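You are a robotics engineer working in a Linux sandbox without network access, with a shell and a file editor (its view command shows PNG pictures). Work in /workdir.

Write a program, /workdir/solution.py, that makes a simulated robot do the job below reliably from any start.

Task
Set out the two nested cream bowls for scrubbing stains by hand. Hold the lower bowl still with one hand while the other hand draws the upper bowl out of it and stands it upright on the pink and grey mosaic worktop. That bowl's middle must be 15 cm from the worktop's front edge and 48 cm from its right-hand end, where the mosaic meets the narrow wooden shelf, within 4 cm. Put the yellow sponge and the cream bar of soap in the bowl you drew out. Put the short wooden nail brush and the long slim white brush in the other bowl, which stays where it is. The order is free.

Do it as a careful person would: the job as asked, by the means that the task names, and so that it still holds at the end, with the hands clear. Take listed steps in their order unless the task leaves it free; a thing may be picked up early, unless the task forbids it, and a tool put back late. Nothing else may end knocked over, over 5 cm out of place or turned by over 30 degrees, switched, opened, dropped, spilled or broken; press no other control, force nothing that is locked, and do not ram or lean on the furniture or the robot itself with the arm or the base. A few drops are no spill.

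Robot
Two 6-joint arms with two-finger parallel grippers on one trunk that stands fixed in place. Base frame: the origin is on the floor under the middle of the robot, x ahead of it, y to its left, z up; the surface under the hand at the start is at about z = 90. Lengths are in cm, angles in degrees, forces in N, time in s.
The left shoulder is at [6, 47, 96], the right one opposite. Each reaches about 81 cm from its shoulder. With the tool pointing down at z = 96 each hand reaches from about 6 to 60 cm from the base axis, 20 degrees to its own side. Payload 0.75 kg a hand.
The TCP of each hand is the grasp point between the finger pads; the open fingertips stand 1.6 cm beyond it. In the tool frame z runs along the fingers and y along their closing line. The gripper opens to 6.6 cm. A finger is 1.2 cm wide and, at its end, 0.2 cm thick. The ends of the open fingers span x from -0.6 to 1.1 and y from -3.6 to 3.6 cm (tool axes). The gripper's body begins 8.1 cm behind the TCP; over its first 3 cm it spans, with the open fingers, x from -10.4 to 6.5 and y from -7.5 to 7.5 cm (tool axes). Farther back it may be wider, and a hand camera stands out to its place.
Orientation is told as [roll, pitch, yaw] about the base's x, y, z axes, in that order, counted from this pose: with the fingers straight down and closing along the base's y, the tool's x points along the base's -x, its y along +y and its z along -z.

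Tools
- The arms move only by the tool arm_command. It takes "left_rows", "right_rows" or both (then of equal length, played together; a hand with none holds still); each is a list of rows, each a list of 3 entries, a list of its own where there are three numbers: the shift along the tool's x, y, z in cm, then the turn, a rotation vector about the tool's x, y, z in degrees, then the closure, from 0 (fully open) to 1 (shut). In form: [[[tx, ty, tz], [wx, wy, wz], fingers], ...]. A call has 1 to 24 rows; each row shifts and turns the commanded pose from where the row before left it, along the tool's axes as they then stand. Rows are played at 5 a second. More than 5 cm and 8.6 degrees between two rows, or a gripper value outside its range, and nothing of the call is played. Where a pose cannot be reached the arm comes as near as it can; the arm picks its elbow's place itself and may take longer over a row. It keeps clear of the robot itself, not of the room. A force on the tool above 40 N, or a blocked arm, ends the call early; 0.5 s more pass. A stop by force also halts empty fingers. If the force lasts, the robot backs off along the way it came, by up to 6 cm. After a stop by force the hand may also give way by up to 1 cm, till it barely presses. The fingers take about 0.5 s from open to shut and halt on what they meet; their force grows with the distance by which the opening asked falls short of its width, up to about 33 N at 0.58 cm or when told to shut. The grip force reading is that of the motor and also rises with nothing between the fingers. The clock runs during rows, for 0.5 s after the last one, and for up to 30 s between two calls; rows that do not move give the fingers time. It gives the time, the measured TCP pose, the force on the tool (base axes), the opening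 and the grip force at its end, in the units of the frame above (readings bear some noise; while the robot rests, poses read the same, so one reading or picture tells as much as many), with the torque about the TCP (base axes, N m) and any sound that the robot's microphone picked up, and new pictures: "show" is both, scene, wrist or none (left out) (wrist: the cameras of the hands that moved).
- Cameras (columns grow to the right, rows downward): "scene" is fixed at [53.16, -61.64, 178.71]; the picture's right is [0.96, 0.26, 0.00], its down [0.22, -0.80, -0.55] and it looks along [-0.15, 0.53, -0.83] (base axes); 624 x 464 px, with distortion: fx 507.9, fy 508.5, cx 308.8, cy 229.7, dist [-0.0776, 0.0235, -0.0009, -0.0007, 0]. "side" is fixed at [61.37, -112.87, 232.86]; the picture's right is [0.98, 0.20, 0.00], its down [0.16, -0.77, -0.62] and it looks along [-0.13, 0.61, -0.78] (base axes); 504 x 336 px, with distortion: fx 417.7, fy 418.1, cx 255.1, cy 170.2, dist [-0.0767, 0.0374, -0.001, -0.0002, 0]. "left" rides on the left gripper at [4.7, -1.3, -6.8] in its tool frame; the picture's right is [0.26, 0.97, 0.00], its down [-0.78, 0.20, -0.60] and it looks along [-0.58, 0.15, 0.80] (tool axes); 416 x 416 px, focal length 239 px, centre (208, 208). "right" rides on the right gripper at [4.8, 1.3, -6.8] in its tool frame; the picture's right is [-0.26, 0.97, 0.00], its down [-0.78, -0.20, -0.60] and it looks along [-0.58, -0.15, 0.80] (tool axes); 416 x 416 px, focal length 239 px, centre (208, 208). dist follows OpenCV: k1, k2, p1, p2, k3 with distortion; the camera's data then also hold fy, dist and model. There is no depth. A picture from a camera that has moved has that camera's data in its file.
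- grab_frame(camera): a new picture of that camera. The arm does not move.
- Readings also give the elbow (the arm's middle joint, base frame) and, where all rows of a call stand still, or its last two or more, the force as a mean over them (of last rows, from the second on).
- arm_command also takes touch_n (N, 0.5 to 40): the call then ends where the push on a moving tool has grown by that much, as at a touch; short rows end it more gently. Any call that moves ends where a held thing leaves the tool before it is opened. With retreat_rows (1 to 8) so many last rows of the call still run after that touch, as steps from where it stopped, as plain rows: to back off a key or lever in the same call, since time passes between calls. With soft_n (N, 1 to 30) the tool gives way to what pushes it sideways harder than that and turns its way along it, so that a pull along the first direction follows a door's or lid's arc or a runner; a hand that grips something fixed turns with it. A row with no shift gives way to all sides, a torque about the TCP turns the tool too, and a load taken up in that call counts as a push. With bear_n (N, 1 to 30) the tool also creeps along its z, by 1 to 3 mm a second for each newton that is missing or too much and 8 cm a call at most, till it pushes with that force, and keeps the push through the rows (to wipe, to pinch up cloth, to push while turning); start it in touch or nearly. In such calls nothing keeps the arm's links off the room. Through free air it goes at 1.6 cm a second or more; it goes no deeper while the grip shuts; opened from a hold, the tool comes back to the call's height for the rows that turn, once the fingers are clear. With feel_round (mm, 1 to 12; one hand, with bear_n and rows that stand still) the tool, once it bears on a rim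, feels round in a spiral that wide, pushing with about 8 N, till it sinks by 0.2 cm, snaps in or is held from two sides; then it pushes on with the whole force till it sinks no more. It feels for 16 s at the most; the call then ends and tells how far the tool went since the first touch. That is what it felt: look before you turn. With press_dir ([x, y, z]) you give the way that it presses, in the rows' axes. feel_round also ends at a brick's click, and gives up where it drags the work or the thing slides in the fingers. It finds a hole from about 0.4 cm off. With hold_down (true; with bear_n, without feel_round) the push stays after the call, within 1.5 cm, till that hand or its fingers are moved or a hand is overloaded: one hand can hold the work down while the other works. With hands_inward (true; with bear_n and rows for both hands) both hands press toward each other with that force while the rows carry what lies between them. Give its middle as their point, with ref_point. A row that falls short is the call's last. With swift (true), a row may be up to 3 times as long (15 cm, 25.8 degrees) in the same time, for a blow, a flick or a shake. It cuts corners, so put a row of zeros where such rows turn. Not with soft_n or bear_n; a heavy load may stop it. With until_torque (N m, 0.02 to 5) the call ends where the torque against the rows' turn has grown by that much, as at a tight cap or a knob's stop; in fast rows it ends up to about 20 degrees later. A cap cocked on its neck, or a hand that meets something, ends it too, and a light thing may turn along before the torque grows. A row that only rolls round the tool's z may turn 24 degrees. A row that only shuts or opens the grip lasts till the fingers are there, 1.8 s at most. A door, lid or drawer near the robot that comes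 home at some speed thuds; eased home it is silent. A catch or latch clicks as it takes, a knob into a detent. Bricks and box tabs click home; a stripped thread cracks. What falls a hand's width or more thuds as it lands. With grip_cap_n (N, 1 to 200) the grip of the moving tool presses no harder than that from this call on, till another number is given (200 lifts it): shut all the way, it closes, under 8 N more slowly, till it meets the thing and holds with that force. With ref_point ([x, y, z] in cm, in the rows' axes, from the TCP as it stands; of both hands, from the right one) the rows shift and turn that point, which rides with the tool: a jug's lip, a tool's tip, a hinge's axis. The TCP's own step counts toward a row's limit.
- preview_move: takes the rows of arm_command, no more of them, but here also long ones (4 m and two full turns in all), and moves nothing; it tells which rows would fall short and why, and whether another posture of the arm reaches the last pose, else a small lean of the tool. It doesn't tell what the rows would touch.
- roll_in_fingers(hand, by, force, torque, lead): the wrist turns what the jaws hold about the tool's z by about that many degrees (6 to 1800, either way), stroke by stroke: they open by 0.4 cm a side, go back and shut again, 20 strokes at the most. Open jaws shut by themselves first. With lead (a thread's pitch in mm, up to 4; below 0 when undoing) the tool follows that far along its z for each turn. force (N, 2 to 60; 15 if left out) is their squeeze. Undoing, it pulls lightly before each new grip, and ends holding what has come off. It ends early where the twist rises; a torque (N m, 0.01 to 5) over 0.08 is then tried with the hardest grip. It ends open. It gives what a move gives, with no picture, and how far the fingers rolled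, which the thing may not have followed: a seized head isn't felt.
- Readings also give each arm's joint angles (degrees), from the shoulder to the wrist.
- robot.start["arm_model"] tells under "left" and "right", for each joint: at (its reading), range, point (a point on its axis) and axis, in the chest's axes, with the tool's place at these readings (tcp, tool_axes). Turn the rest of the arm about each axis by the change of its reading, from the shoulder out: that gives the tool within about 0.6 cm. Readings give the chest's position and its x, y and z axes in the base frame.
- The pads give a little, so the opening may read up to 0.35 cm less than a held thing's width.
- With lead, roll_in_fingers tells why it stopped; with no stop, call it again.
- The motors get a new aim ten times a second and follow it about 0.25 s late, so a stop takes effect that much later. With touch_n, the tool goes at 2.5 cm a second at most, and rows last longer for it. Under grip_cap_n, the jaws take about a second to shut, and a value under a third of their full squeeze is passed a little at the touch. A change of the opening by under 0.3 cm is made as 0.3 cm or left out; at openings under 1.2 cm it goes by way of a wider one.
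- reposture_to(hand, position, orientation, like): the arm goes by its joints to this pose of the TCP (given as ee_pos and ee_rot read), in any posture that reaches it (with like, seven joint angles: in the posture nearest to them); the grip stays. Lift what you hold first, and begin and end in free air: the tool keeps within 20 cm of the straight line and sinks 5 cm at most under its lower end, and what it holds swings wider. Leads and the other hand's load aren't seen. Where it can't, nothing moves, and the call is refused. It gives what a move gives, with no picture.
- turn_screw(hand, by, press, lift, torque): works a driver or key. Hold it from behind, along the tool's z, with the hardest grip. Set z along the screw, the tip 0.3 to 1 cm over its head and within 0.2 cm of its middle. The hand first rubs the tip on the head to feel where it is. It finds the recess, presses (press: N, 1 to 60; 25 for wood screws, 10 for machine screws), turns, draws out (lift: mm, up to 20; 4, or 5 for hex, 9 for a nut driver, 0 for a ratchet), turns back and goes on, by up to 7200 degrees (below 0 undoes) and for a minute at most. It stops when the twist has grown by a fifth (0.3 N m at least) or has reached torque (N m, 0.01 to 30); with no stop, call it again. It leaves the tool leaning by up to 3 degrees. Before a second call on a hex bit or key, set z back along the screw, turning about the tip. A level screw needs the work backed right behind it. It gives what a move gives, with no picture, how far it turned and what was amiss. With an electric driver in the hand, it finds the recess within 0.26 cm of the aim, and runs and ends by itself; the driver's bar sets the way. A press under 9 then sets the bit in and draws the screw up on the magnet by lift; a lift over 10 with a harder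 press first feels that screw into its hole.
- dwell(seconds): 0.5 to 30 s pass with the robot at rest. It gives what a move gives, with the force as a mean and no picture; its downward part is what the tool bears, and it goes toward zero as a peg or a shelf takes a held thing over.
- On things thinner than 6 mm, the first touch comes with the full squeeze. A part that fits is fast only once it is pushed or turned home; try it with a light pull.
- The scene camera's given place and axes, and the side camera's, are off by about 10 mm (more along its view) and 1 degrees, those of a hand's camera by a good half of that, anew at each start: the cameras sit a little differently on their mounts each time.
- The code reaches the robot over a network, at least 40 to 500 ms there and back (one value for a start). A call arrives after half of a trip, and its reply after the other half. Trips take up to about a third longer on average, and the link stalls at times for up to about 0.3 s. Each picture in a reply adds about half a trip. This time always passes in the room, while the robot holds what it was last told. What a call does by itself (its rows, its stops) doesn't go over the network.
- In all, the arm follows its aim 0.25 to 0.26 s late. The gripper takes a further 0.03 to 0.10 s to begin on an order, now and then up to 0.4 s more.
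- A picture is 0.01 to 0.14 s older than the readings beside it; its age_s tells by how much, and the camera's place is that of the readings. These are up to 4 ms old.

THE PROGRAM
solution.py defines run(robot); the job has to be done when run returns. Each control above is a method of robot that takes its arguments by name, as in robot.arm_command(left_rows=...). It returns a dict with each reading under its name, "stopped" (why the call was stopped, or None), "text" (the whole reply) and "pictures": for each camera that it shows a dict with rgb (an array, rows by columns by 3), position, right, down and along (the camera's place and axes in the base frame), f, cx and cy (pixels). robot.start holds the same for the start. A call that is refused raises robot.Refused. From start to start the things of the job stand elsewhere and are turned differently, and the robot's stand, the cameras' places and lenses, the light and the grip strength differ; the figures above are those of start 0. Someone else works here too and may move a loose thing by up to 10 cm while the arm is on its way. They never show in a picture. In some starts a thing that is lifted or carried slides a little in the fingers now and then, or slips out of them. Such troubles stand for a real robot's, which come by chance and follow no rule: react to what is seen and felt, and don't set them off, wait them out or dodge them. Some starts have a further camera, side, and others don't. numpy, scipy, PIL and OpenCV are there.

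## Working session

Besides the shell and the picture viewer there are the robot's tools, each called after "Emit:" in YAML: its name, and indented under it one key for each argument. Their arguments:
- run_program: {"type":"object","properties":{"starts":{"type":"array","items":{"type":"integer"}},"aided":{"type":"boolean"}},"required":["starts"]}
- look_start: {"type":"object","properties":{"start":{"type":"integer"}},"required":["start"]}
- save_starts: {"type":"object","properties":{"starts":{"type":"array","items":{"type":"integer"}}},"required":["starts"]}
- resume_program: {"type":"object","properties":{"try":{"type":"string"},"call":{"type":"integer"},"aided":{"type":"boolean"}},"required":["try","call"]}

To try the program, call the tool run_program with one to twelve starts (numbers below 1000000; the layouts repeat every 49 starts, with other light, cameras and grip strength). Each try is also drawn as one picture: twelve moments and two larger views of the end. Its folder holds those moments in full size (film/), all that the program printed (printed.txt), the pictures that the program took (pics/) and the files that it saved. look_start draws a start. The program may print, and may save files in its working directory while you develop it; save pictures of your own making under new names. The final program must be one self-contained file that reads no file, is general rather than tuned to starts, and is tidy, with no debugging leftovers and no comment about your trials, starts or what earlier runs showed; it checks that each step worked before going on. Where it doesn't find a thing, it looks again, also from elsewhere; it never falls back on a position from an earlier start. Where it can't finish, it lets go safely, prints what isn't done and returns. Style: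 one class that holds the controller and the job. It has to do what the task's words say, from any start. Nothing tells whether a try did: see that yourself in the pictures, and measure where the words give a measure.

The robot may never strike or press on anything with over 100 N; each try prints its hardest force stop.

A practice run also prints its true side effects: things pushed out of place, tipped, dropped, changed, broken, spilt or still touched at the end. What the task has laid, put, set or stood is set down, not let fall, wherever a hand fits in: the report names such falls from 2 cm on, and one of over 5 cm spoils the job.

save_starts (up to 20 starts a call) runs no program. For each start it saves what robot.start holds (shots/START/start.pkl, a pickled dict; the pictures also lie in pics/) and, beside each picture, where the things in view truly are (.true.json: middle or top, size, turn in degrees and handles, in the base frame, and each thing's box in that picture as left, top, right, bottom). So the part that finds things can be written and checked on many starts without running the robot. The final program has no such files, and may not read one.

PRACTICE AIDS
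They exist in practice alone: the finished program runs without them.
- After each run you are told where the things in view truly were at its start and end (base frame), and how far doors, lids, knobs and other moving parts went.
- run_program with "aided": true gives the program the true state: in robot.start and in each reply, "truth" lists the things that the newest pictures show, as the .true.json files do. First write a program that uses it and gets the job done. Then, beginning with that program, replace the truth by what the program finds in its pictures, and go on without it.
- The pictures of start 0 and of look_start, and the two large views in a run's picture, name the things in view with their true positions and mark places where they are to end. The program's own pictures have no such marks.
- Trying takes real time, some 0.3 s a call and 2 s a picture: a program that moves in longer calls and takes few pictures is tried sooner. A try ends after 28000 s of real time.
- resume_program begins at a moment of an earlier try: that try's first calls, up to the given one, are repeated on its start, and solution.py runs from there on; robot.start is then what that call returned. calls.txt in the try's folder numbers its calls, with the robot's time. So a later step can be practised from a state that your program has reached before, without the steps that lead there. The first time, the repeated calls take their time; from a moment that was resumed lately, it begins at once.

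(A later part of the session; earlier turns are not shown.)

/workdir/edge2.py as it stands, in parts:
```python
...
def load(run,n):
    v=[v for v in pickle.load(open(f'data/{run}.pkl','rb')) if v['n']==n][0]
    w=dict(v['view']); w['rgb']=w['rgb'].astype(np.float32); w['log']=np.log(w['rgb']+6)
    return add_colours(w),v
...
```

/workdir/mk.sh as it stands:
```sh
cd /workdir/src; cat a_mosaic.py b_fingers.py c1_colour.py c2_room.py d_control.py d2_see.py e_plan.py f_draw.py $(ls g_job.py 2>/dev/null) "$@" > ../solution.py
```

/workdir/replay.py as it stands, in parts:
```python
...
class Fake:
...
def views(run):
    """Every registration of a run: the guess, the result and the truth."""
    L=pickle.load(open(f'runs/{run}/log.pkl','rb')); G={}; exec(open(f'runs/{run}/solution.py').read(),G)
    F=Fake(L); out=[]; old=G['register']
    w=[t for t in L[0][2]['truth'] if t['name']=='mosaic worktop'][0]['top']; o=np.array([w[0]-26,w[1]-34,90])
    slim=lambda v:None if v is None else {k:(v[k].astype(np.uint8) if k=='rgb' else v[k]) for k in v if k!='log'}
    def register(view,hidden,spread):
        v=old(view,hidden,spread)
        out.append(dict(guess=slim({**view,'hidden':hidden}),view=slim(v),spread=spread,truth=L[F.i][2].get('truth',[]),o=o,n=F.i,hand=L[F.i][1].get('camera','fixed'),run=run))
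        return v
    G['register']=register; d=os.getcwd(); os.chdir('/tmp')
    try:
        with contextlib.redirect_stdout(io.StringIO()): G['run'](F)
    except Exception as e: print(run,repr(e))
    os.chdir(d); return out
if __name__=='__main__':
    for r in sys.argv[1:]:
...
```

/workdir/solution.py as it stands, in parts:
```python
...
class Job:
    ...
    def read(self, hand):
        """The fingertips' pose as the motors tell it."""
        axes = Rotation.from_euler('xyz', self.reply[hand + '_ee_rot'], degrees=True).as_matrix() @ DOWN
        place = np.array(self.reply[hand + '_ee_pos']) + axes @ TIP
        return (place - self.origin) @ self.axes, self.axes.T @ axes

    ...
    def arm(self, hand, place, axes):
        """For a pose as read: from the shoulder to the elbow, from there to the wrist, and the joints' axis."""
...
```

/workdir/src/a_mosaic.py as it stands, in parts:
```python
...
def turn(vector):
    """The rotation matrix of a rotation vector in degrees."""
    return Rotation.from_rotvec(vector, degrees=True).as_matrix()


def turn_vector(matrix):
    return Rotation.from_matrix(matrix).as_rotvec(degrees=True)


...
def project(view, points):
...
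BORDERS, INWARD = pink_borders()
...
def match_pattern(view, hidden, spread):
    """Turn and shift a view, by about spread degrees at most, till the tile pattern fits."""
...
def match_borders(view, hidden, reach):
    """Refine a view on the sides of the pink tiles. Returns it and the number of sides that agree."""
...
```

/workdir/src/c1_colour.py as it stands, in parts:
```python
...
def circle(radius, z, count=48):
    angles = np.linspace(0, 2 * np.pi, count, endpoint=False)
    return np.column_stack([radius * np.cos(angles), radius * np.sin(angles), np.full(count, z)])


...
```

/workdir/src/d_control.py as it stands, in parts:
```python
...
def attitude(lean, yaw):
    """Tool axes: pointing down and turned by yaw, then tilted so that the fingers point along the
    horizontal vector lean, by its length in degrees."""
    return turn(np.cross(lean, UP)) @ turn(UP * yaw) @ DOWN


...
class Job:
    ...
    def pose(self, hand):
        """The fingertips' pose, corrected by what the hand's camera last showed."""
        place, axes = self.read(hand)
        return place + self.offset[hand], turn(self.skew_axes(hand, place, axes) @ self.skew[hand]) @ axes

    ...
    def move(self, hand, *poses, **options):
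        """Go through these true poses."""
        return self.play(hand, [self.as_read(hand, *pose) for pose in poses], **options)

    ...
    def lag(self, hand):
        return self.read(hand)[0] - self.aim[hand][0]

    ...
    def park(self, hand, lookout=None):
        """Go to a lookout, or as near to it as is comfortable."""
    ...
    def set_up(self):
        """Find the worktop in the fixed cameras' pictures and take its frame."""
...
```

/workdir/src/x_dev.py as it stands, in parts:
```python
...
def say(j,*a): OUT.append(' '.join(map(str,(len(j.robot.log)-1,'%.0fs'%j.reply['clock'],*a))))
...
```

View /workdir/v/c.png

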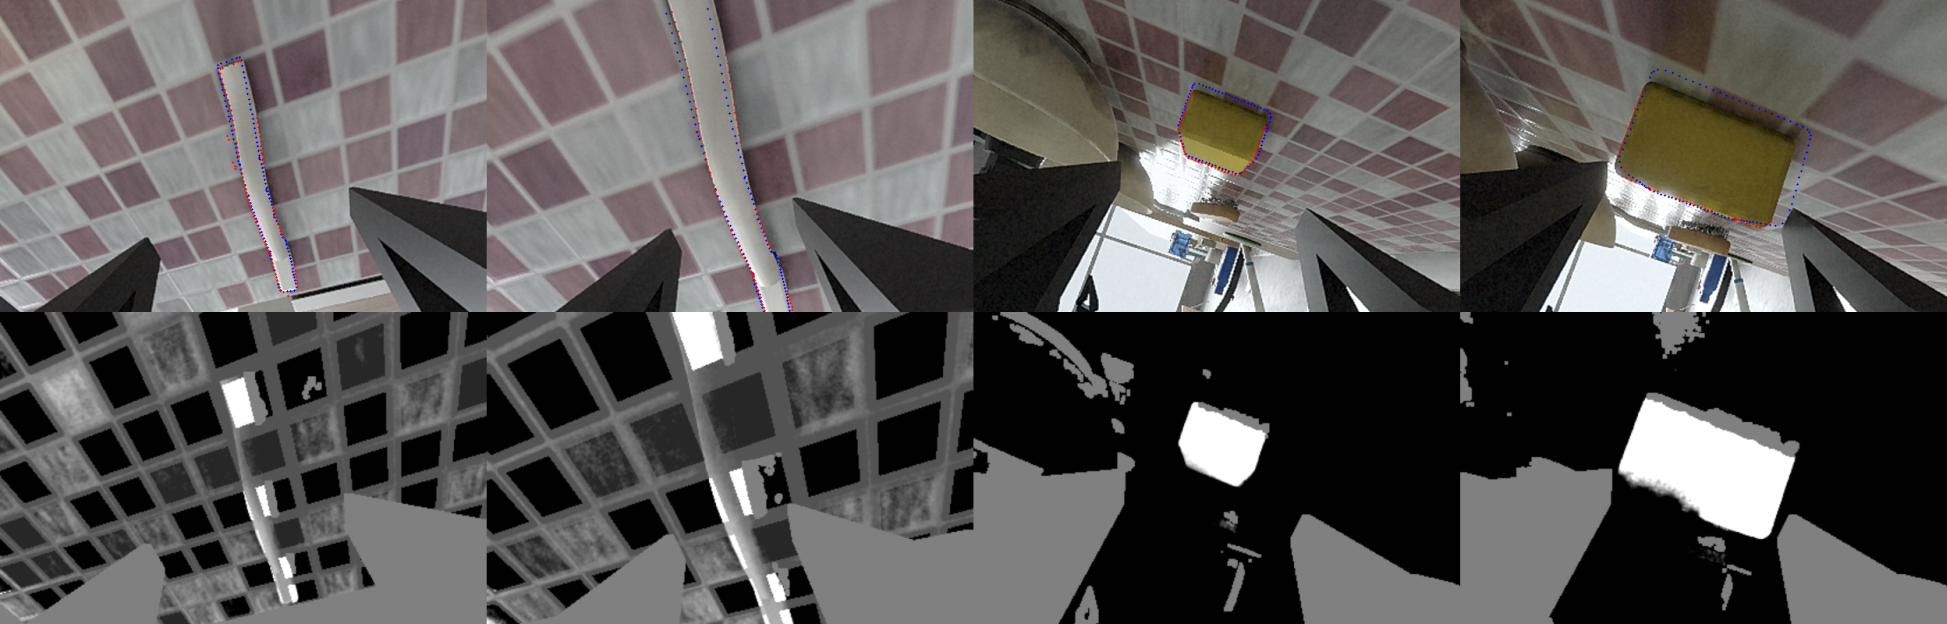

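```bash
cd /workdir && cat > fr4.py <<'E'
import pickle,sys,io,contextlib,os,numpy as np,cv2
from replay import Fake
np.set_printoptions(precision=2,suppress=True,linewidth=220)
def rec(run):
    L=pickle.load(open(f'runs/{run}/log.pkl','rb')); G={}; exec(open(f'runs/{run}/solution.py').read(),G)
    F=Fake(L); out=[]; J=G['Job']; old=J.play
    def ang(j,h,pose):
        e,f,_=j.arm(h,*pose); s=np.degrees([np.arcsin(-e[2]/np.linalg.norm(e)),np.arcsin(-f[2]/np.linalg.norm(f))]); return np.array([s[0],s[1]-s[0]]),np.hypot(*e[:2])*np.sign(e[:2]@(e+f)[:2]),np.hypot(*f[:2])
    def play(j,h,path,*a,**k):
        b=ang(j,h,j.read(h))[0]; s0=ang(j,h,j.sent[h])[0]; r=old(j,h,path,*a,**k); m,eo,fo=ang(j,h,j.read(h)); s=ang(j,h,j.sent[h])[0]
        if path and not j.load[h]: out.append([F.i,h=='left',*(m-b),*(s-m),eo,fo,*(s-s0),*j.lead[h]])
        return r
    J.play=play; d=os.getcwd(); os.chdir('/tmp')
    try:
        with contextlib.redirect_stdout(io.StringIO()): G['run'](F)
    except Exception as e: print(run,repr(e))
    os.chdir(d); return np.array(out)
if __name__=='__main__':
    for r in sys.argv[1:]: pickle.dump(rec(r),open(f'data/fr_{r}.pk','wb'))
E
(python fr4.py 014_start0 015_start0 & python fr4.py 014_start4 015_start4; wait); cat > fr5.py <<'E'
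import pickle,numpy as np,cv2,sys
ims=[]
for j in (0,1):
  row=[]
  for r in sys.argv[1:]:
    A=pickle.load(open(f'data/fr_{r}.pk','rb')); im=np.full((400,450,3),255,np.uint8)
    for v in range(-4,5): cv2.line(im,(0,200-v*(50,100)[j]),(450,200-v*(50,100)[j]),(200,200,200) if v else (0,0,0))
    for a in A:
        if a[0]>218 and r=='015_start4': continue
        d=a[2+j]
        if abs(d)<.15: continue
        p=(int(50+a[6+j]*12),int(200-a[4+j]*(50,100)[j])); col=(0,0,255) if a[10+j]>0 else (255,0,0)
        cv2.drawMarker(im,p,col,cv2.MARKER_CROSS if a[1] else cv2.MARKER_DIAMOND,6 if abs(d)<2 else 14)
    cv2.putText(im,r+(' shoulder',' elbow')[j],(5,15),0,.5,(0,0,0)); row.append(im)
  ims.append(np.hstack(row))
cv2.imwrite('v/c.png',np.vstack(ims))
E
python fr5.py 014_start0 015_start0 014_start4 015_start4
```

```text
(no output)
```

View /workdir/v/c.png

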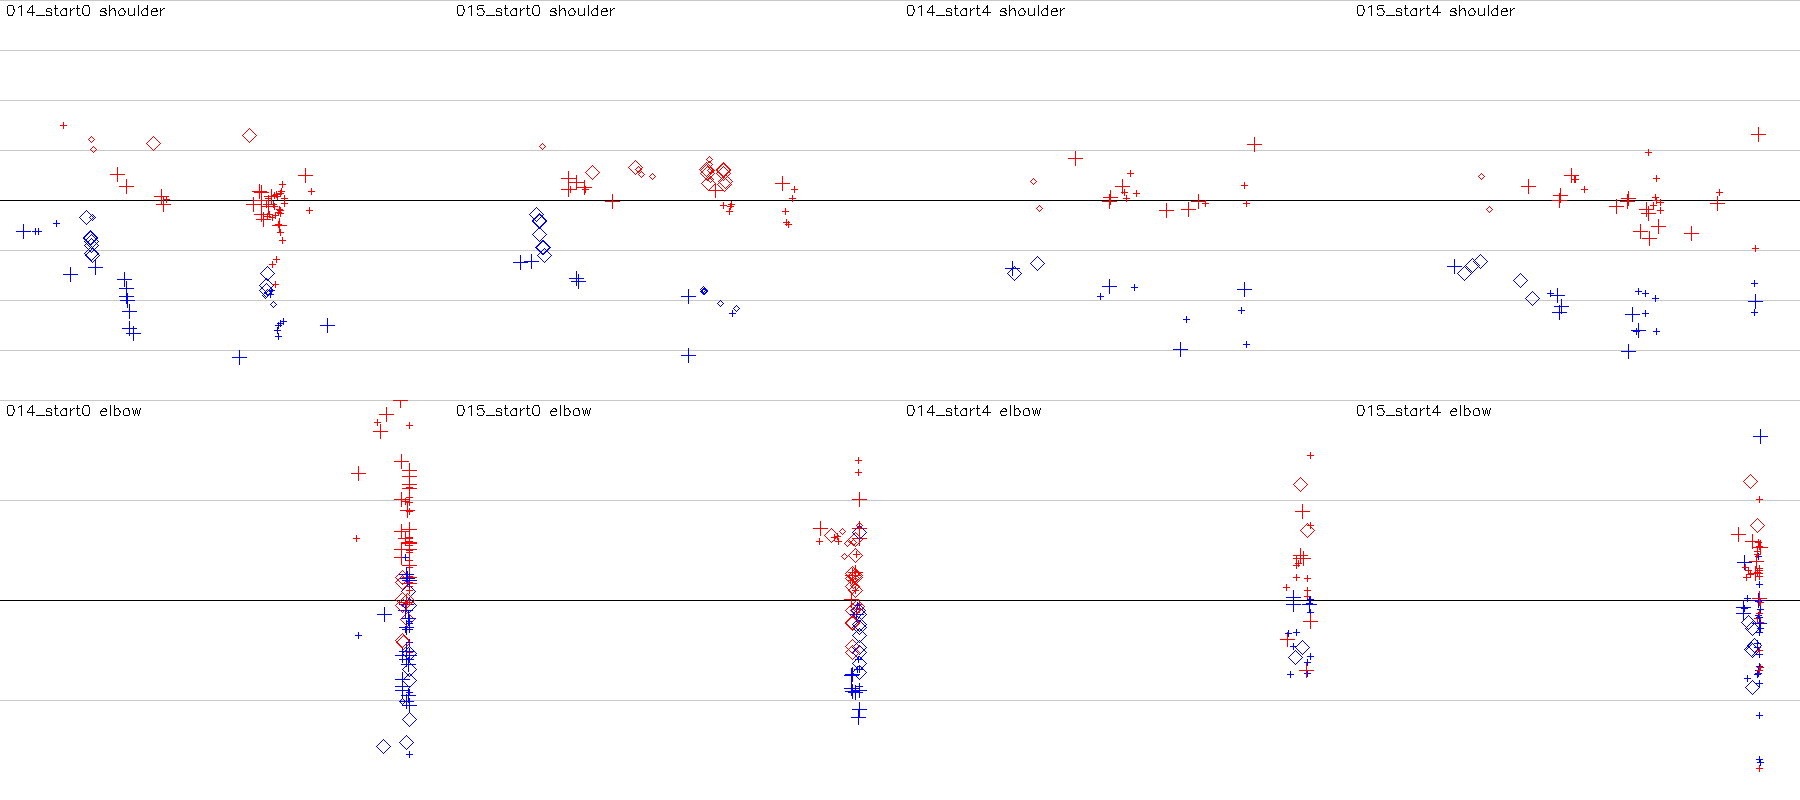

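```bash
cd /workdir && python - <<'E'
import pickle,numpy as np
np.set_printoptions(precision=2,suppress=True,linewidth=220)
A=pickle.load(open('data/fr_015_start4.pk','rb')); L=pickle.load(open('runs/015_start4/log.pkl','rb'))
print('n  rows | cmd change sh,el | moved sh,el | cmd-meas sh,el | lead')
for a in A:
    if 33<a[0]<48 or 83<a[0]<93 or 132<a[0]<147 or 208<a[0]<219:
        k=L[int(a[0])][1]; print(int(a[0]),len(k.get('left_rows',k.get('right_rows'))),a[8:10],a[2:4],a[4:6],a[10:12])
E
```

```text
n  rows | cmd change sh,el | moved sh,el | cmd-meas sh,el | lead
34 4 [ 4.38 -1.65] [ 4.88 -1.9 ] [-0.63  0.16] [ 0.97 -0.38]
35 2 [-2.38  1.1 ] [0.06 0.25] [-3.07  1.  ] [-0.97  0.38]
36 2 [-0.51  0.12] [-0.94  0.83] [-2.63  0.29] [-0.97  0.38]
38 3 [ 4.62 -1.31] [ 2.76 -1.45] [-0.77  0.43] [ 0.97 -0.38]
39 2 [0.04 1.54] [-0.03  1.52] [-0.7   0.45] [0.97 0.38]
40 2 [ 0.07 -1.49] [ 0.09 -0.29] [-0.73 -0.75] [ 0.97 -0.38]
41 2 [-0.14 -0.45] [ 0.01 -1.19] [-0.88 -0.02] [ 0.85 -0.38]
42 2 [-0.16  1.47] [-0.    0.96] [-1.04  0.49] [0.71 0.38]
43 2 [ 1.59 -1.83] [ 0.67 -0.87] [-0.12 -0.47] [ 0.97 -0.38]
44 2 [ 0.68 -0.23] [ 0.52 -0.26] [ 0.05 -0.44] [ 0.97 -0.38]
45 2 [0.16 0.41] [ 0.21 -0.01] [-0.   -0.03] [ 0.97 -0.03]
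46 2 [-0.36  0.48] [-0.03  0.64] [-0.33 -0.18] [0.66 0.38]
47 2 [-0.05 -1.35] [ 0.02 -1.37] [-0.41 -0.15] [ 0.61 -0.38]
84 2 [-1.59  1.35] [0.13 1.4 ] [-2.   -0.22] [-0.4   0.38]
85 2 [-0.91 -1.61] [-0.64 -1.29] [-2.27 -0.54] [-0.97 -0.38]
86 2 [1.81 1.27] [0.04 0.76] [-0.49 -0.03] [0.59 0.38]
88 3 [2.63 0.48] [2.66 0.03] [-0.52  0.42] [0.97 0.38]
89 2 [-2.27  0.39] [-0.01  0.49] [-2.78  0.31] [-0.97  0.38]
90 2 [-0.29 -0.92] [-0.45 -0.32] [-2.62 -0.28] [-0.97 -0.38]
91 2 [0.94 0.95] [0.06 0.81] [-1.74 -0.13] [-0.16  0.38]
92 2 [ 0.6  -1.38] [-0.09 -1.28] [-1.06 -0.23] [ 0.35 -0.38]
133 23 [14.77 -1.16] [13.7  -0.29] [-0.04 -0.71] [ 0.97 -0.38]
134 4 [ 3.68 -0.35] [ 3.83 -0.74] [-0.19 -0.32] [ 0.97 -0.38]
135 2 [-0.76  1.22] [0.07 1.57] [-1.02 -0.68] [0.32 0.38]
136 2 [-1.02 -1.93] [-0.17 -0.98] [-1.86 -1.62] [-0.56 -0.38]
138 3 [3.24 1.86] [0.44 1.92] [ 0.94 -1.69] [0.97 0.38]
139 2 [ 1.4 -1.8] [ 1.91 -1.9 ] [ 0.43 -1.59] [ 0.97 -0.38]
140 2 [-2.41  1.63] [-0.06  0.74] [-1.92 -0.71] [-0.97  0.38]
141 2 [-0.4  0.1] [-0.36  0.1 ] [-1.96 -0.7 ] [-0.97  0.38]
142 2 [ 3.02 -1.07] [ 1.11 -0.61] [-0.05 -1.15] [ 0.97 -0.38]
143 2 [-0.    1.05] [0.16 0.4 ] [-0.22 -0.51] [0.97 0.38]
144 2 [-1.   -0.91] [-0.04 -0.11] [-1.18 -1.3 ] [ 0.11 -0.38]
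145 2 [-0.7  -0.05] [-0.04 -0.51] [-1.84 -0.84] [-0.49 -0.38]
146 2 [-0.56  1.26] [0.02 0.19] [-2.41  0.24] [-0.97  0.38]
209 9 [ 8.07 -4.48] [ 7.47 -2.84] [-0.08 -0.  ] [ 0.97 -0.38]
210 2 [0.73 0.89] [0.51 0.62] [0.14 0.27] [0.97 0.38]
214 4 [ 18.27 -34.5 ] [ 17.11 -31.28] [ 1.3  -2.94] [ 0.97 -0.38]
215 2 [-5.51  8.18] [-2.18  5.22] [-2.04  0.02] [-0.97  0.38]
216 2 [-0.5   0.36] [-0.3 -0.2] [-2.24  0.58] [-0.97  0.38]
217 6 [1.73 3.33] [0.46 3.38] [-0.96  0.53] [0.66 0.38]
218 2 [-1.2  -1.15] [-0.49 -2.92] [-1.67  2.29] [-0.37 -0.38]
```

```bash
cd /workdir && cat > src/x_exp8.py <<'E'
def go(j):
    j.set_up(); rng=np.random.default_rng(1); R=[]
    for h,p,A in (('left',np.array([13,40,14.]),attitude(np.array([0,-14,0]),-20)),('right',np.array([14,18,14.]),attitude(np.array([0,42,0]),0))):
        j.move(h,(p,A))
        for n in (1,3,6):
            for k in range(24):
                goal=p+rng.uniform(-.35,.35,3); now,nA=j.pose(h); aim,aA=j.aim[h]
                d=goal-now; rv=turn_vector(A@nA.T); a0=j.arm(h,*j.read(h))
                j.play(h,[(aim+d*s,turn(rv*s)@aA) for s in np.arange(1,n+1)/n],rest=1)
                R.append([h=='left',n,*d,*(j.pose(h)[0]-goal),*j.lag(h),*turn_vector(j.pose(h)[1]@A.T)])
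        j.park(h)
    R=np.array(R); pickle.dump(R,open('R.pkl','wb'))
    for h in (1,0):
        for n in (1,3,6):
            r=R[(R[:,0]==h)&(R[:,1]==n)][2:]; say(j,h,n,'asked',r[:,2:5].std(0),'err',np.sqrt((r[:,5:8]**2).mean(0)),'gain',(r[:,2:5]*(r[:,2:5]+r[:,5:8])).sum(0)/(r[:,2:5]**2).sum(0),'lag',r[:,8:11].mean(0),r[:,8:11].std(0),'rot',r[:,11:].std(0))
E
sh mk.sh x_dev.py x_exp8.py
```

```text
(no output)
```

Emit:
run_program:
  starts: [4,0]
  aided: true

```text
start 4: the program ran to its end; ended at 199 s after 148 calls; force stops 0; side effects: none; picture: runs/016_start4/film.png
truly, at the start (base frame, cm): cereal bowl middle [42.4, -11.0, 93.4], turned -90.0 degrees; cereal bowl middle [42.4, -11.0, 95.9], turned -108.0 degrees; mosaic worktop top [54.0, -6.0, 90.0], turned -90.0 degrees; nail brush middle [58.6, -17.5, 91.7], turned -134.0 degrees; stain brush middle [49.3, -35.0, 91.3], turned -109.0 degrees; sponge middle [56.0, 6.5, 91.4]; soap bar middle [47.1, 24.2, 91.0], turned 59.0 degrees
truly, at the end (base frame, cm): cereal bowl middle [42.4, -11.0, 93.4], turned -90.0 degrees; cereal bowl middle [42.4, -11.0, 95.9], turned -108.0 degrees; mosaic worktop top [54.0, -6.0, 90.0], turned -90.0 degrees; nail brush middle [58.6, -17.5, 91.7], turned -134.0 degrees; stain brush middle [49.3, -35.0, 91.3], turned -109.0 degrees; sponge middle [56.0, 6.5, 91.4]; soap bar middle [47.1, 24.2, 91.0], turned 59.0 degrees; soap box lid middle [70.5, -51.2, 90.4], turned -90.0 degrees

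start 0: the program ran to its end; ended at 249 s after 148 calls; force stops 0; side effects: none; picture: runs/016_start0/film.png
truly, at the start (base frame, cm): cereal bowl middle [37.7, -6.0, 93.4], turned -90.0 degrees; cereal bowl middle [37.7, -6.0, 95.9], turned -108.0 degrees; mosaic worktop top [49.0, -1.0, 90.0], turned -90.0 degrees; nail brush middle [38.6, -30.1, 91.7], turned 24.0 degrees; stain brush middle [47.8, -24.6, 91.3], turned 177.0 degrees; sponge middle [51.0, 11.5, 91.4]; soap bar middle [34.7, 30.9, 91.0], turned 67.0 degrees; tap spout middle [70.5, 54.1, 114.8], turned to 0.0 degrees (shut 0.0, open 40.0)
truly, at the end (base frame, cm): cereal bowl middle [37.7, -6.0, 93.4], turned -90.0 degrees; cereal bowl middle [37.7, -6.0, 95.9], turned -108.0 degrees; mosaic worktop top [49.0, -1.0, 90.0], turned -90.0 degrees; nail brush middle [38.6, -30.1, 91.7], turned 24.0 degrees; stain brush middle [47.8, -24.6, 91.3], turned 177.0 degrees; sponge middle [51.0, 11.5, 91.4]; soap bar middle [34.7, 30.9, 91.0], turned 67.0 degrees; soap box lid middle [65.5, -46.2, 90.4], turned -90.0 degrees
truly, parts that move: tap spout turns from 0 (shut) to 40 (open) degrees: 0 at the start, 0 to 0 on the way, 0 at the end
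```

```bash
cd /workdir && cat runs/016_start4/dev.txt runs/016_start0/dev.txt
```

```text
148 198s 1 1 asked [0.24 0.39 0.45] err [0.58 1.14 0.49] gain [0.01 0.05 0.03] lag [0. 0. 0.] [0. 0. 0.] rot [0.21 0.18 0.28]
148 198s 1 3 asked [0.22 0.19 0.68] err [0.69 0.78 1.26] gain [ 0.   -0.01  0.06] lag [0. 0. 0.] [0. 0. 0.] rot [0.58 0.57 0.06]
148 198s 1 6 asked [0.25 0.24 0.47] err [0.67 0.77 1.88] gain [0.01 0.01 0.03] lag [-0.04  0.06  0.19] [0.14 0.2  0.59] rot [0.31 0.27 0.13]
148 198s 0 1 asked [0.36 0.25 0.31] err [0.1  0.13 0.11] gain [0.94 0.62 1.11] lag [ 0.03 -0.12 -0.02] [0.08 0.1  0.09] rot [0.12 0.25 0.18]
148 198s 0 3 asked [0.36 0.25 0.2 ] err [0.1  0.15 0.16] gain [0.94 0.52 0.98] lag [ 0.01 -0.03 -0.05] [0.09 0.11 0.11] rot [0.13 0.26 0.19]
148 198s 0 6 asked [0.28 0.19 0.36] err [0.11 0.14 0.09] gain [0.88 0.44 1.  ] lag [-0.06 -0.03  0.02] [0.09 0.11 0.09] rot [0.15 0.22 0.17]
STOP 1 None ['left hand out of reach, approached as far as the arm can: row 17 (row 17: the arm is stretched; short by 2.2 cm and 1.0 degrees)']
STOP 2 None ['left hand out of reach, approached as far as the arm can: row 1 (row 1: the arm is stretched; short by 1.7 cm and 2.0 degrees)']
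STOP 3 None ['left hand out of reach, approached as far as the arm can: row 1 (row 1: the arm is stretched; short by 2.1 cm and 2.0 degrees)']
STOP 4 None ['left hand out of reach, approached as far as the arm can: row 1 (row 1: the arm is stretched; short by 2.0 cm and 1.0 degrees)']
STOP 5 None ['left hand out of reach, approached as far as the arm can: row 1 (row 1: the arm is stretched; short by 1.3 cm and 1.0 degrees)']
STOP 6 None ['left hand out of reach, approached as far as the arm can: row 1 (row 1: the arm is stretched; short by 1.4 cm and 1.0 degrees)']
STOP 7 None ['left hand out of reach, approached as far as the arm can: row 1 (row 1: the arm is stretched; short by 1.6 cm and 1.0 degrees)']
STOP 8 None ['left hand out of reach, approached as far as the arm can: row 1 (row 1: the arm is stretched; short by 1.6 cm and 1.0 degrees)']
STOP 9 None ['left hand out of reach, approached as far as the arm can: row 1 (row 1: the arm is stretched; short by 1.5 cm and 1.0 degrees)']
STOP 10 None ['left hand out of reach, approached as far as the arm can: row 1 (row 1: the arm is stretched; short by 1.5 cm and 1.0 degrees)']
STOP 11 None ['left hand out of reach, approached as far as the arm can: row 1 (row 1: the arm is stretched; short by 1.6 cm and 1.0 degrees)']
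STOP 12 None ['left hand out of reach, approached as far as the arm can: row 1 (row 1: the arm is stretched; short by 1.6 cm and 1.0 degrees)']
STOP 13 None ['left hand out of reach, approached as far as the arm can: row 1 (row 1: the arm is stretched; short by 1.5 cm and 1.0 degrees)']
STOP 14 None ['left hand out of reach, approached as far as the arm can: row 1 (row 1: the arm is stretched; short by 1.2 cm and 1.0 degrees)']
STOP 15 None ['left hand out of reach, approached as far as the arm can: row 1 (row 1: the arm is stretched; short by 1.1 cm and 1.0 degrees)']
STOP 16 None ['left hand out of reach, approached as far as the arm can: row 1 (row 1: the arm is stretched; short by 1.7 cm and 1.0 degrees)']
STOP 17 None ['left hand out of reach, approached as far as the arm can: row 1 (row 1: the arm is stretched; short by 1.5 cm and 1.0 degrees)']
STOP 18 None ['left hand out of reach, approached as far as the arm can: row 1 (row 1: the arm is stretched; short by 1.3 cm and 1.0 degrees)']
STOP 19 None ['left hand out of reach, approached as far as the arm can: row 1 (row 1: the arm is stretched; short by 1.8 cm and 1.0 degrees)']
STOP 20 None ['left hand out of reach, approached as far as the arm can: row 1 (row 1: the arm is stretched; short by 1.8 cm and 1.0 degrees)']
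STOP 21 None ['left hand out of reach, approached as far as the arm can: row 1 (row 1: the arm is stretched; short by 1.4 cm and 1.0 degrees)']
STOP 22 None ['left hand out of reach, approached as far as the arm can: row 1 (row 1: the arm is stretched; short by 1.7 cm and 1.0 degrees)']
STOP 23 None ['left hand out of reach, approached as far as the arm can: row 1 (row 1: the arm is stretched; short by 1.2 cm and 1.0 degrees)']
STOP 24 None ['left hand out of reach, approached as far as the arm can: row 1 (row 1: the arm is stretched; short by 1.3 cm and 1.0 degrees)']
STOP 25 None ['left hand out of reach, approached as far as the arm can: row 1 (row 1: the arm is stretched; short by 1.6 cm and 1.0 degrees)']
STOP 26 None ['left hand out of reach, approached as far as the arm can: row 1 (row 1: the arm is stretched; short by 0.8 cm and 1.0 degrees)']
STOP 27 None ['left hand out of reach, approached as far as the arm can: row 1 (row 1: the arm is stretched; short by 0.7 cm and 0.0 degrees)']
STOP 28 None ['left hand out of reach, approached as far as the arm can: row 1 (row 1: the arm is stretched; short by 0.6 cm and 0.0 degrees)']
STOP 29 None ['left hand out of reach, approached as far as the arm can: row 2 (row 2: the arm is stretched; short by 0.4 cm and 0.0 degrees)']
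STOP 30 None ['left hand out of reach, approached as far as the arm can: row 1 (row 1: the arm is stretched; short by 0.7 cm and 0.0 degrees)']
STOP 31 None ['left hand out of reach, approached as far as the arm can: row 1 (row 1: the arm is stretched; short by 0.5 cm and 0.0 degrees)']
STOP 32 None ['left hand out of reach, approached as far as the arm can: row 1 (row 1: the arm is stretched; short by 0.5 cm and 0.0 degrees)']
STOP 33 None ['left hand out of reach, approached as far as the arm can: row 1 (row 1: the arm is stretched; short by 0.4 cm and 0.0 degrees)']
STOP 34 None ['left hand out of reach, approached as far as the arm can: row 2 (row 2: the arm is stretched; short by 0.5 cm and 1.0 degrees)']
STOP 35 None ['left hand out of reach, approached as far as the arm can: row 1 (row 1: the arm is stretched; short by 0.4 cm and 0.0 degrees)']
STOP 36 None ['left hand out of reach, approached as far as the arm can: row 1 (row 1: the arm is stretched; short by 0.4 cm and 0.0 degrees)']
STOP 37 None ['left hand out of reach, approached as far as the arm can: row 1 (row 1: the arm is stretched; short by 0.4 cm and 0.0 degrees)']
STOP 38 None ['left hand out of reach, approached as far as the arm can: row 1 (row 1: the arm is stretched; short by 0.4 cm and 0.0 degrees)']
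STOP 39 None ['left hand out of reach, approached as far as the arm can: row 1 (row 1: the arm is stretched; short by 0.4 cm and 0.0 degrees)']
STOP 40 None ['left hand out of reach, approached as far as the arm can: row 1 (row 1: the arm is stretched; short by 0.4 cm and 0.0 degrees)']
STOP 41 None ['left hand out of reach, approached as far as the arm can: row 1 (row 1: the arm is stretched; short by 0.4 cm and 0.0 degrees)']
STOP 42 None ['left hand out of reach, approached as far as the arm can: row 1 (row 1: the arm is stretched; short by 0.4 cm and 0.0 degrees)']
STOP 43 None ['left hand out of reach, approached as far as the arm can: row 2 (row 2: the arm is stretched; short by 0.3 cm and 1.0 degrees)']
STOP 44 None ['left hand out of reach, approached as far as the arm can: row 1 (row 1: the arm is stretched; short by 0.3 cm and 0.0 degrees)']
STOP 45 None ['left hand out of reach, approached as far as the arm can: row 1 (row 1: the arm is stretched; short by 0.3 cm and 0.0 degrees)']
STOP 46 None ['left hand out of reach, approached as far as the arm can: row 1 (row 1: the arm is stretched; short by 0.4 cm and 0.0 degrees)']
STOP 47 None ['left hand out of reach, approached as far as the arm can: row 1 (row 1: the arm is stretched; short by 0.3 cm and 0.0 degrees)']
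STOP 48 None ['left hand out of reach, approached as far as the arm can: row 1 (row 1: the arm is stretched; short by 0.4 cm and 0.0 degrees)']
STOP 49 None ['left hand out of reach, approached as far as the arm can: row 2 (row 2: the arm is stretched; short by 0.4 cm and 1.0 degrees)']
STOP 50 None ['left hand out of reach, approached as far as the arm can: row 2 (row 2: the arm is stretched; short by 0.5 cm and 1.0 degrees)']
STOP 51 None ['left hand out of reach, approached as far as the arm can: row 3 (row 3: the arm is stretched; short by 0.5 cm and 1.0 degrees)']
STOP 52 None ['left hand out of reach, approached as far as the arm can: row 2 (row 2: the arm is stretched; short by 0.5 cm and 1.0 degrees)']
STOP 53 None ['left hand out of reach, approached as far as the arm can: row 2 (row 2: the arm is stretched; short by 0.4 cm and 1.0 degrees)']
STOP 54 None ['left hand out of reach, approached as far as the arm can: row 2 (row 2: the arm is stretched; short by 0.4 cm and 1.0 degrees)']
STOP 55 None ['left hand out of reach, approached as far as the arm can: row 2 (row 2: the arm is stretched; short by 0.4 cm and 1.0 degrees)']
STOP 56 None ['left hand out of reach, approached as far as the arm can: row 2 (row 2: the arm is stretched; short by 0.3 cm and 1.0 degrees)']
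STOP 57 None ['left hand out of reach, approached as far as the arm can: row 2 (row 2: the arm is stretched; short by 0.3 cm and 1.0 degrees)']
STOP 58 None ['left hand out of reach, approached as far as the arm can: row 2 (row 2: the arm is stretched; short by 0.3 cm and 1.0 degrees)']
STOP 60 None ['left hand out of reach, approached as far as the arm can: row 1 (row 1: the arm is stretched; short by 0.5 cm and 1.0 degrees)']
STOP 61 None ['left hand out of reach, approached as far as the arm can: row 4 (row 4: the arm is stretched; short by 0.5 cm and 1.0 degrees)']
STOP 62 None ['left hand out of reach, approached as far as the arm can: row 2 (row 2: the arm is stretched; short by 0.3 cm and 0.0 degrees)']
STOP 63 None ['left hand out of reach, approached as far as the arm can: row 1 (row 1: the arm is stretched; short by 0.3 cm and 0.0 degrees)']
STOP 64 None ['left hand out of reach, approached as far as the arm can: row 2 (row 2: the arm is stretched; short by 0.5 cm and 1.0 degrees)']
STOP 65 None ['left hand out of reach, approached as far as the arm can: row 2 (row 2: the arm is stretched; short by 0.5 cm and 1.0 degrees)']
STOP 66 None ['left hand out of reach, approached as far as the arm can: row 3 (row 3: the arm is stretched; short by 0.4 cm and 1.0 degrees)']
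STOP 67 None ['left hand out of reach, approached as far as the arm can: row 2 (row 2: the arm is stretched; short by 0.3 cm and 1.0 degrees)']
STOP 68 None ['left hand out of reach, approached as far as the arm can: row 2 (row 2: the arm is stretched; short by 0.4 cm and 1.0 degrees)']
STOP 69 None ['left hand out of reach, approached as far as the arm can: row 3 (row 3: the arm is stretched; short by 0.4 cm and 1.0 degrees)']
STOP 70 None ['left hand out of reach, approached as far as the arm can: row 2 (row 2: the arm is stretched; short by 0.4 cm and 1.0 degrees)']
STOP 71 None ['left hand out of reach, approached as far as the arm can: row 2 (row 2: the arm is stretched; short by 0.3 cm and 1.0 degrees)']
STOP 73 None ['left hand out of reach, approached as far as the arm can: row 2 (row 2: the arm is stretched; short by 0.5 cm and 0.0 degrees)']
148 248s 1 1 asked [0.29 0.31 0.27] err [0.15 0.08 0.22] gain [0.67 0.95 1.14] lag [ 0.02  0.07 -0.33] [0.1  0.06 0.2 ] rot [0.4  0.28 0.19]
148 248s 1 3 asked [0.32 0.26 0.28] err [0.1  0.12 0.2 ] gain [0.88 0.98 1.23] lag [ 0.05  0.12 -0.37] [0.08 0.09 0.15] rot [0.34 0.25 0.16]
148 248s 1 6 asked [0.29 0.21 0.37] err [0.11 0.1  0.25] gain [0.83 0.94 1.15] lag [ 0.1   0.15 -0.42] [0.09 0.08 0.17] rot [0.43 0.27 0.18]
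148 248s 0 1 asked [0.38 0.24 0.34] err [0.14 0.08 0.11] gain [1.   0.91 1.11] lag [-0.12 -0.14 -0.01] [0.11 0.08 0.09] rot [0.17 0.23 0.2 ]
148 248s 0 3 asked [0.37 0.29 0.22] err [0.08 0.13 0.1 ] gain [1.01 0.76 0.97] lag [-0.07 -0.11 -0.05] [0.08 0.09 0.08] rot [0.12 0.15 0.15]
148 248s 0 6 asked [0.24 0.22 0.38] err [0.13 0.1  0.13] gain [0.91 0.76 1.09] lag [-0.11 -0.11  0.  ] [0.1  0.06 0.09] rot [0.13 0.22 0.16]
```

```bash
cd /workdir && cat > reg1.py <<'E'
import pickle,sys,glob
for f in('a_mosaic',): exec(open(f'src/{f}.py').read())
np.set_printoptions(precision=2,suppress=True,linewidth=220)
def get(run,n):
    d=[v for v in pickle.load(open(f'data/{run}.pkl','rb')) if v['n']==n][0]
    g=dict(d['guess']); g['rgb']=g['rgb'].astype(np.float32); g['log']=np.log(g['rgb']+6); return g,d
def diff(a,b): return np.r_[turn_vector(a['R']@b['R'].T),a['p']-b['p']]
def draw(v,hid):
    im=cv2.resize((255*(v['rgb']/255)**.6).astype(np.uint8)[...,::-1],None,fx=1.5,fy=1.5); h=cv2.resize(hid.astype(np.uint8),None,fx=1.5,fy=1.5)>0; im[h]=im[h]//2+[60,0,0]
    for p in project(v,BORDERS[(BORDERS-v['p'])@v['R'][:,2]>1]): cv2.circle(im,tuple((1.5*p).round().astype(int)),1,(0,255,0),-1)
    return im
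if __name__=='__main__':
    run,n=sys.argv[1].split(':'); g,d=get(run,int(n)); h=g['hidden']
    v,s=match_pattern(g,h,4.5); print('pattern',diff(v,g),s); ims=[draw(g,h),draw(v,h)]
    for name,w in (('from pattern',v),('from guess',g)):
        for reach in (.9,.6,.3): w,a=match_borders(w,h,reach); print(name,reach,diff(w,g),a)
    ims.append(draw(w,h)); cv2.imwrite('v/c.png',np.hstack(ims))
E
python reg1.py 015_start4:211
```

```text
pattern [ 2.9  -0.43  1.23 -0.49  0.08  0.65] 0.6540680925016192
from pattern 0.9 [ 1.64 -0.2   0.04 -0.26  0.01  0.34] 44
from pattern 0.6 [ 1.07  0.07 -0.86  0.01  0.09  0.22] 62
from pattern 0.3 [ 1.01 -0.16 -0.62 -0.14  0.11  0.18] 79
from guess 0.9 [-0.22  0.22 -0.22 -0.1   0.05 -0.1 ] 120
from guess 0.6 [-0.23  0.26 -0.31 -0.06  0.06 -0.11] 132
from guess 0.3 [-0.27  0.27 -0.37 -0.04  0.06 -0.12] 139
```

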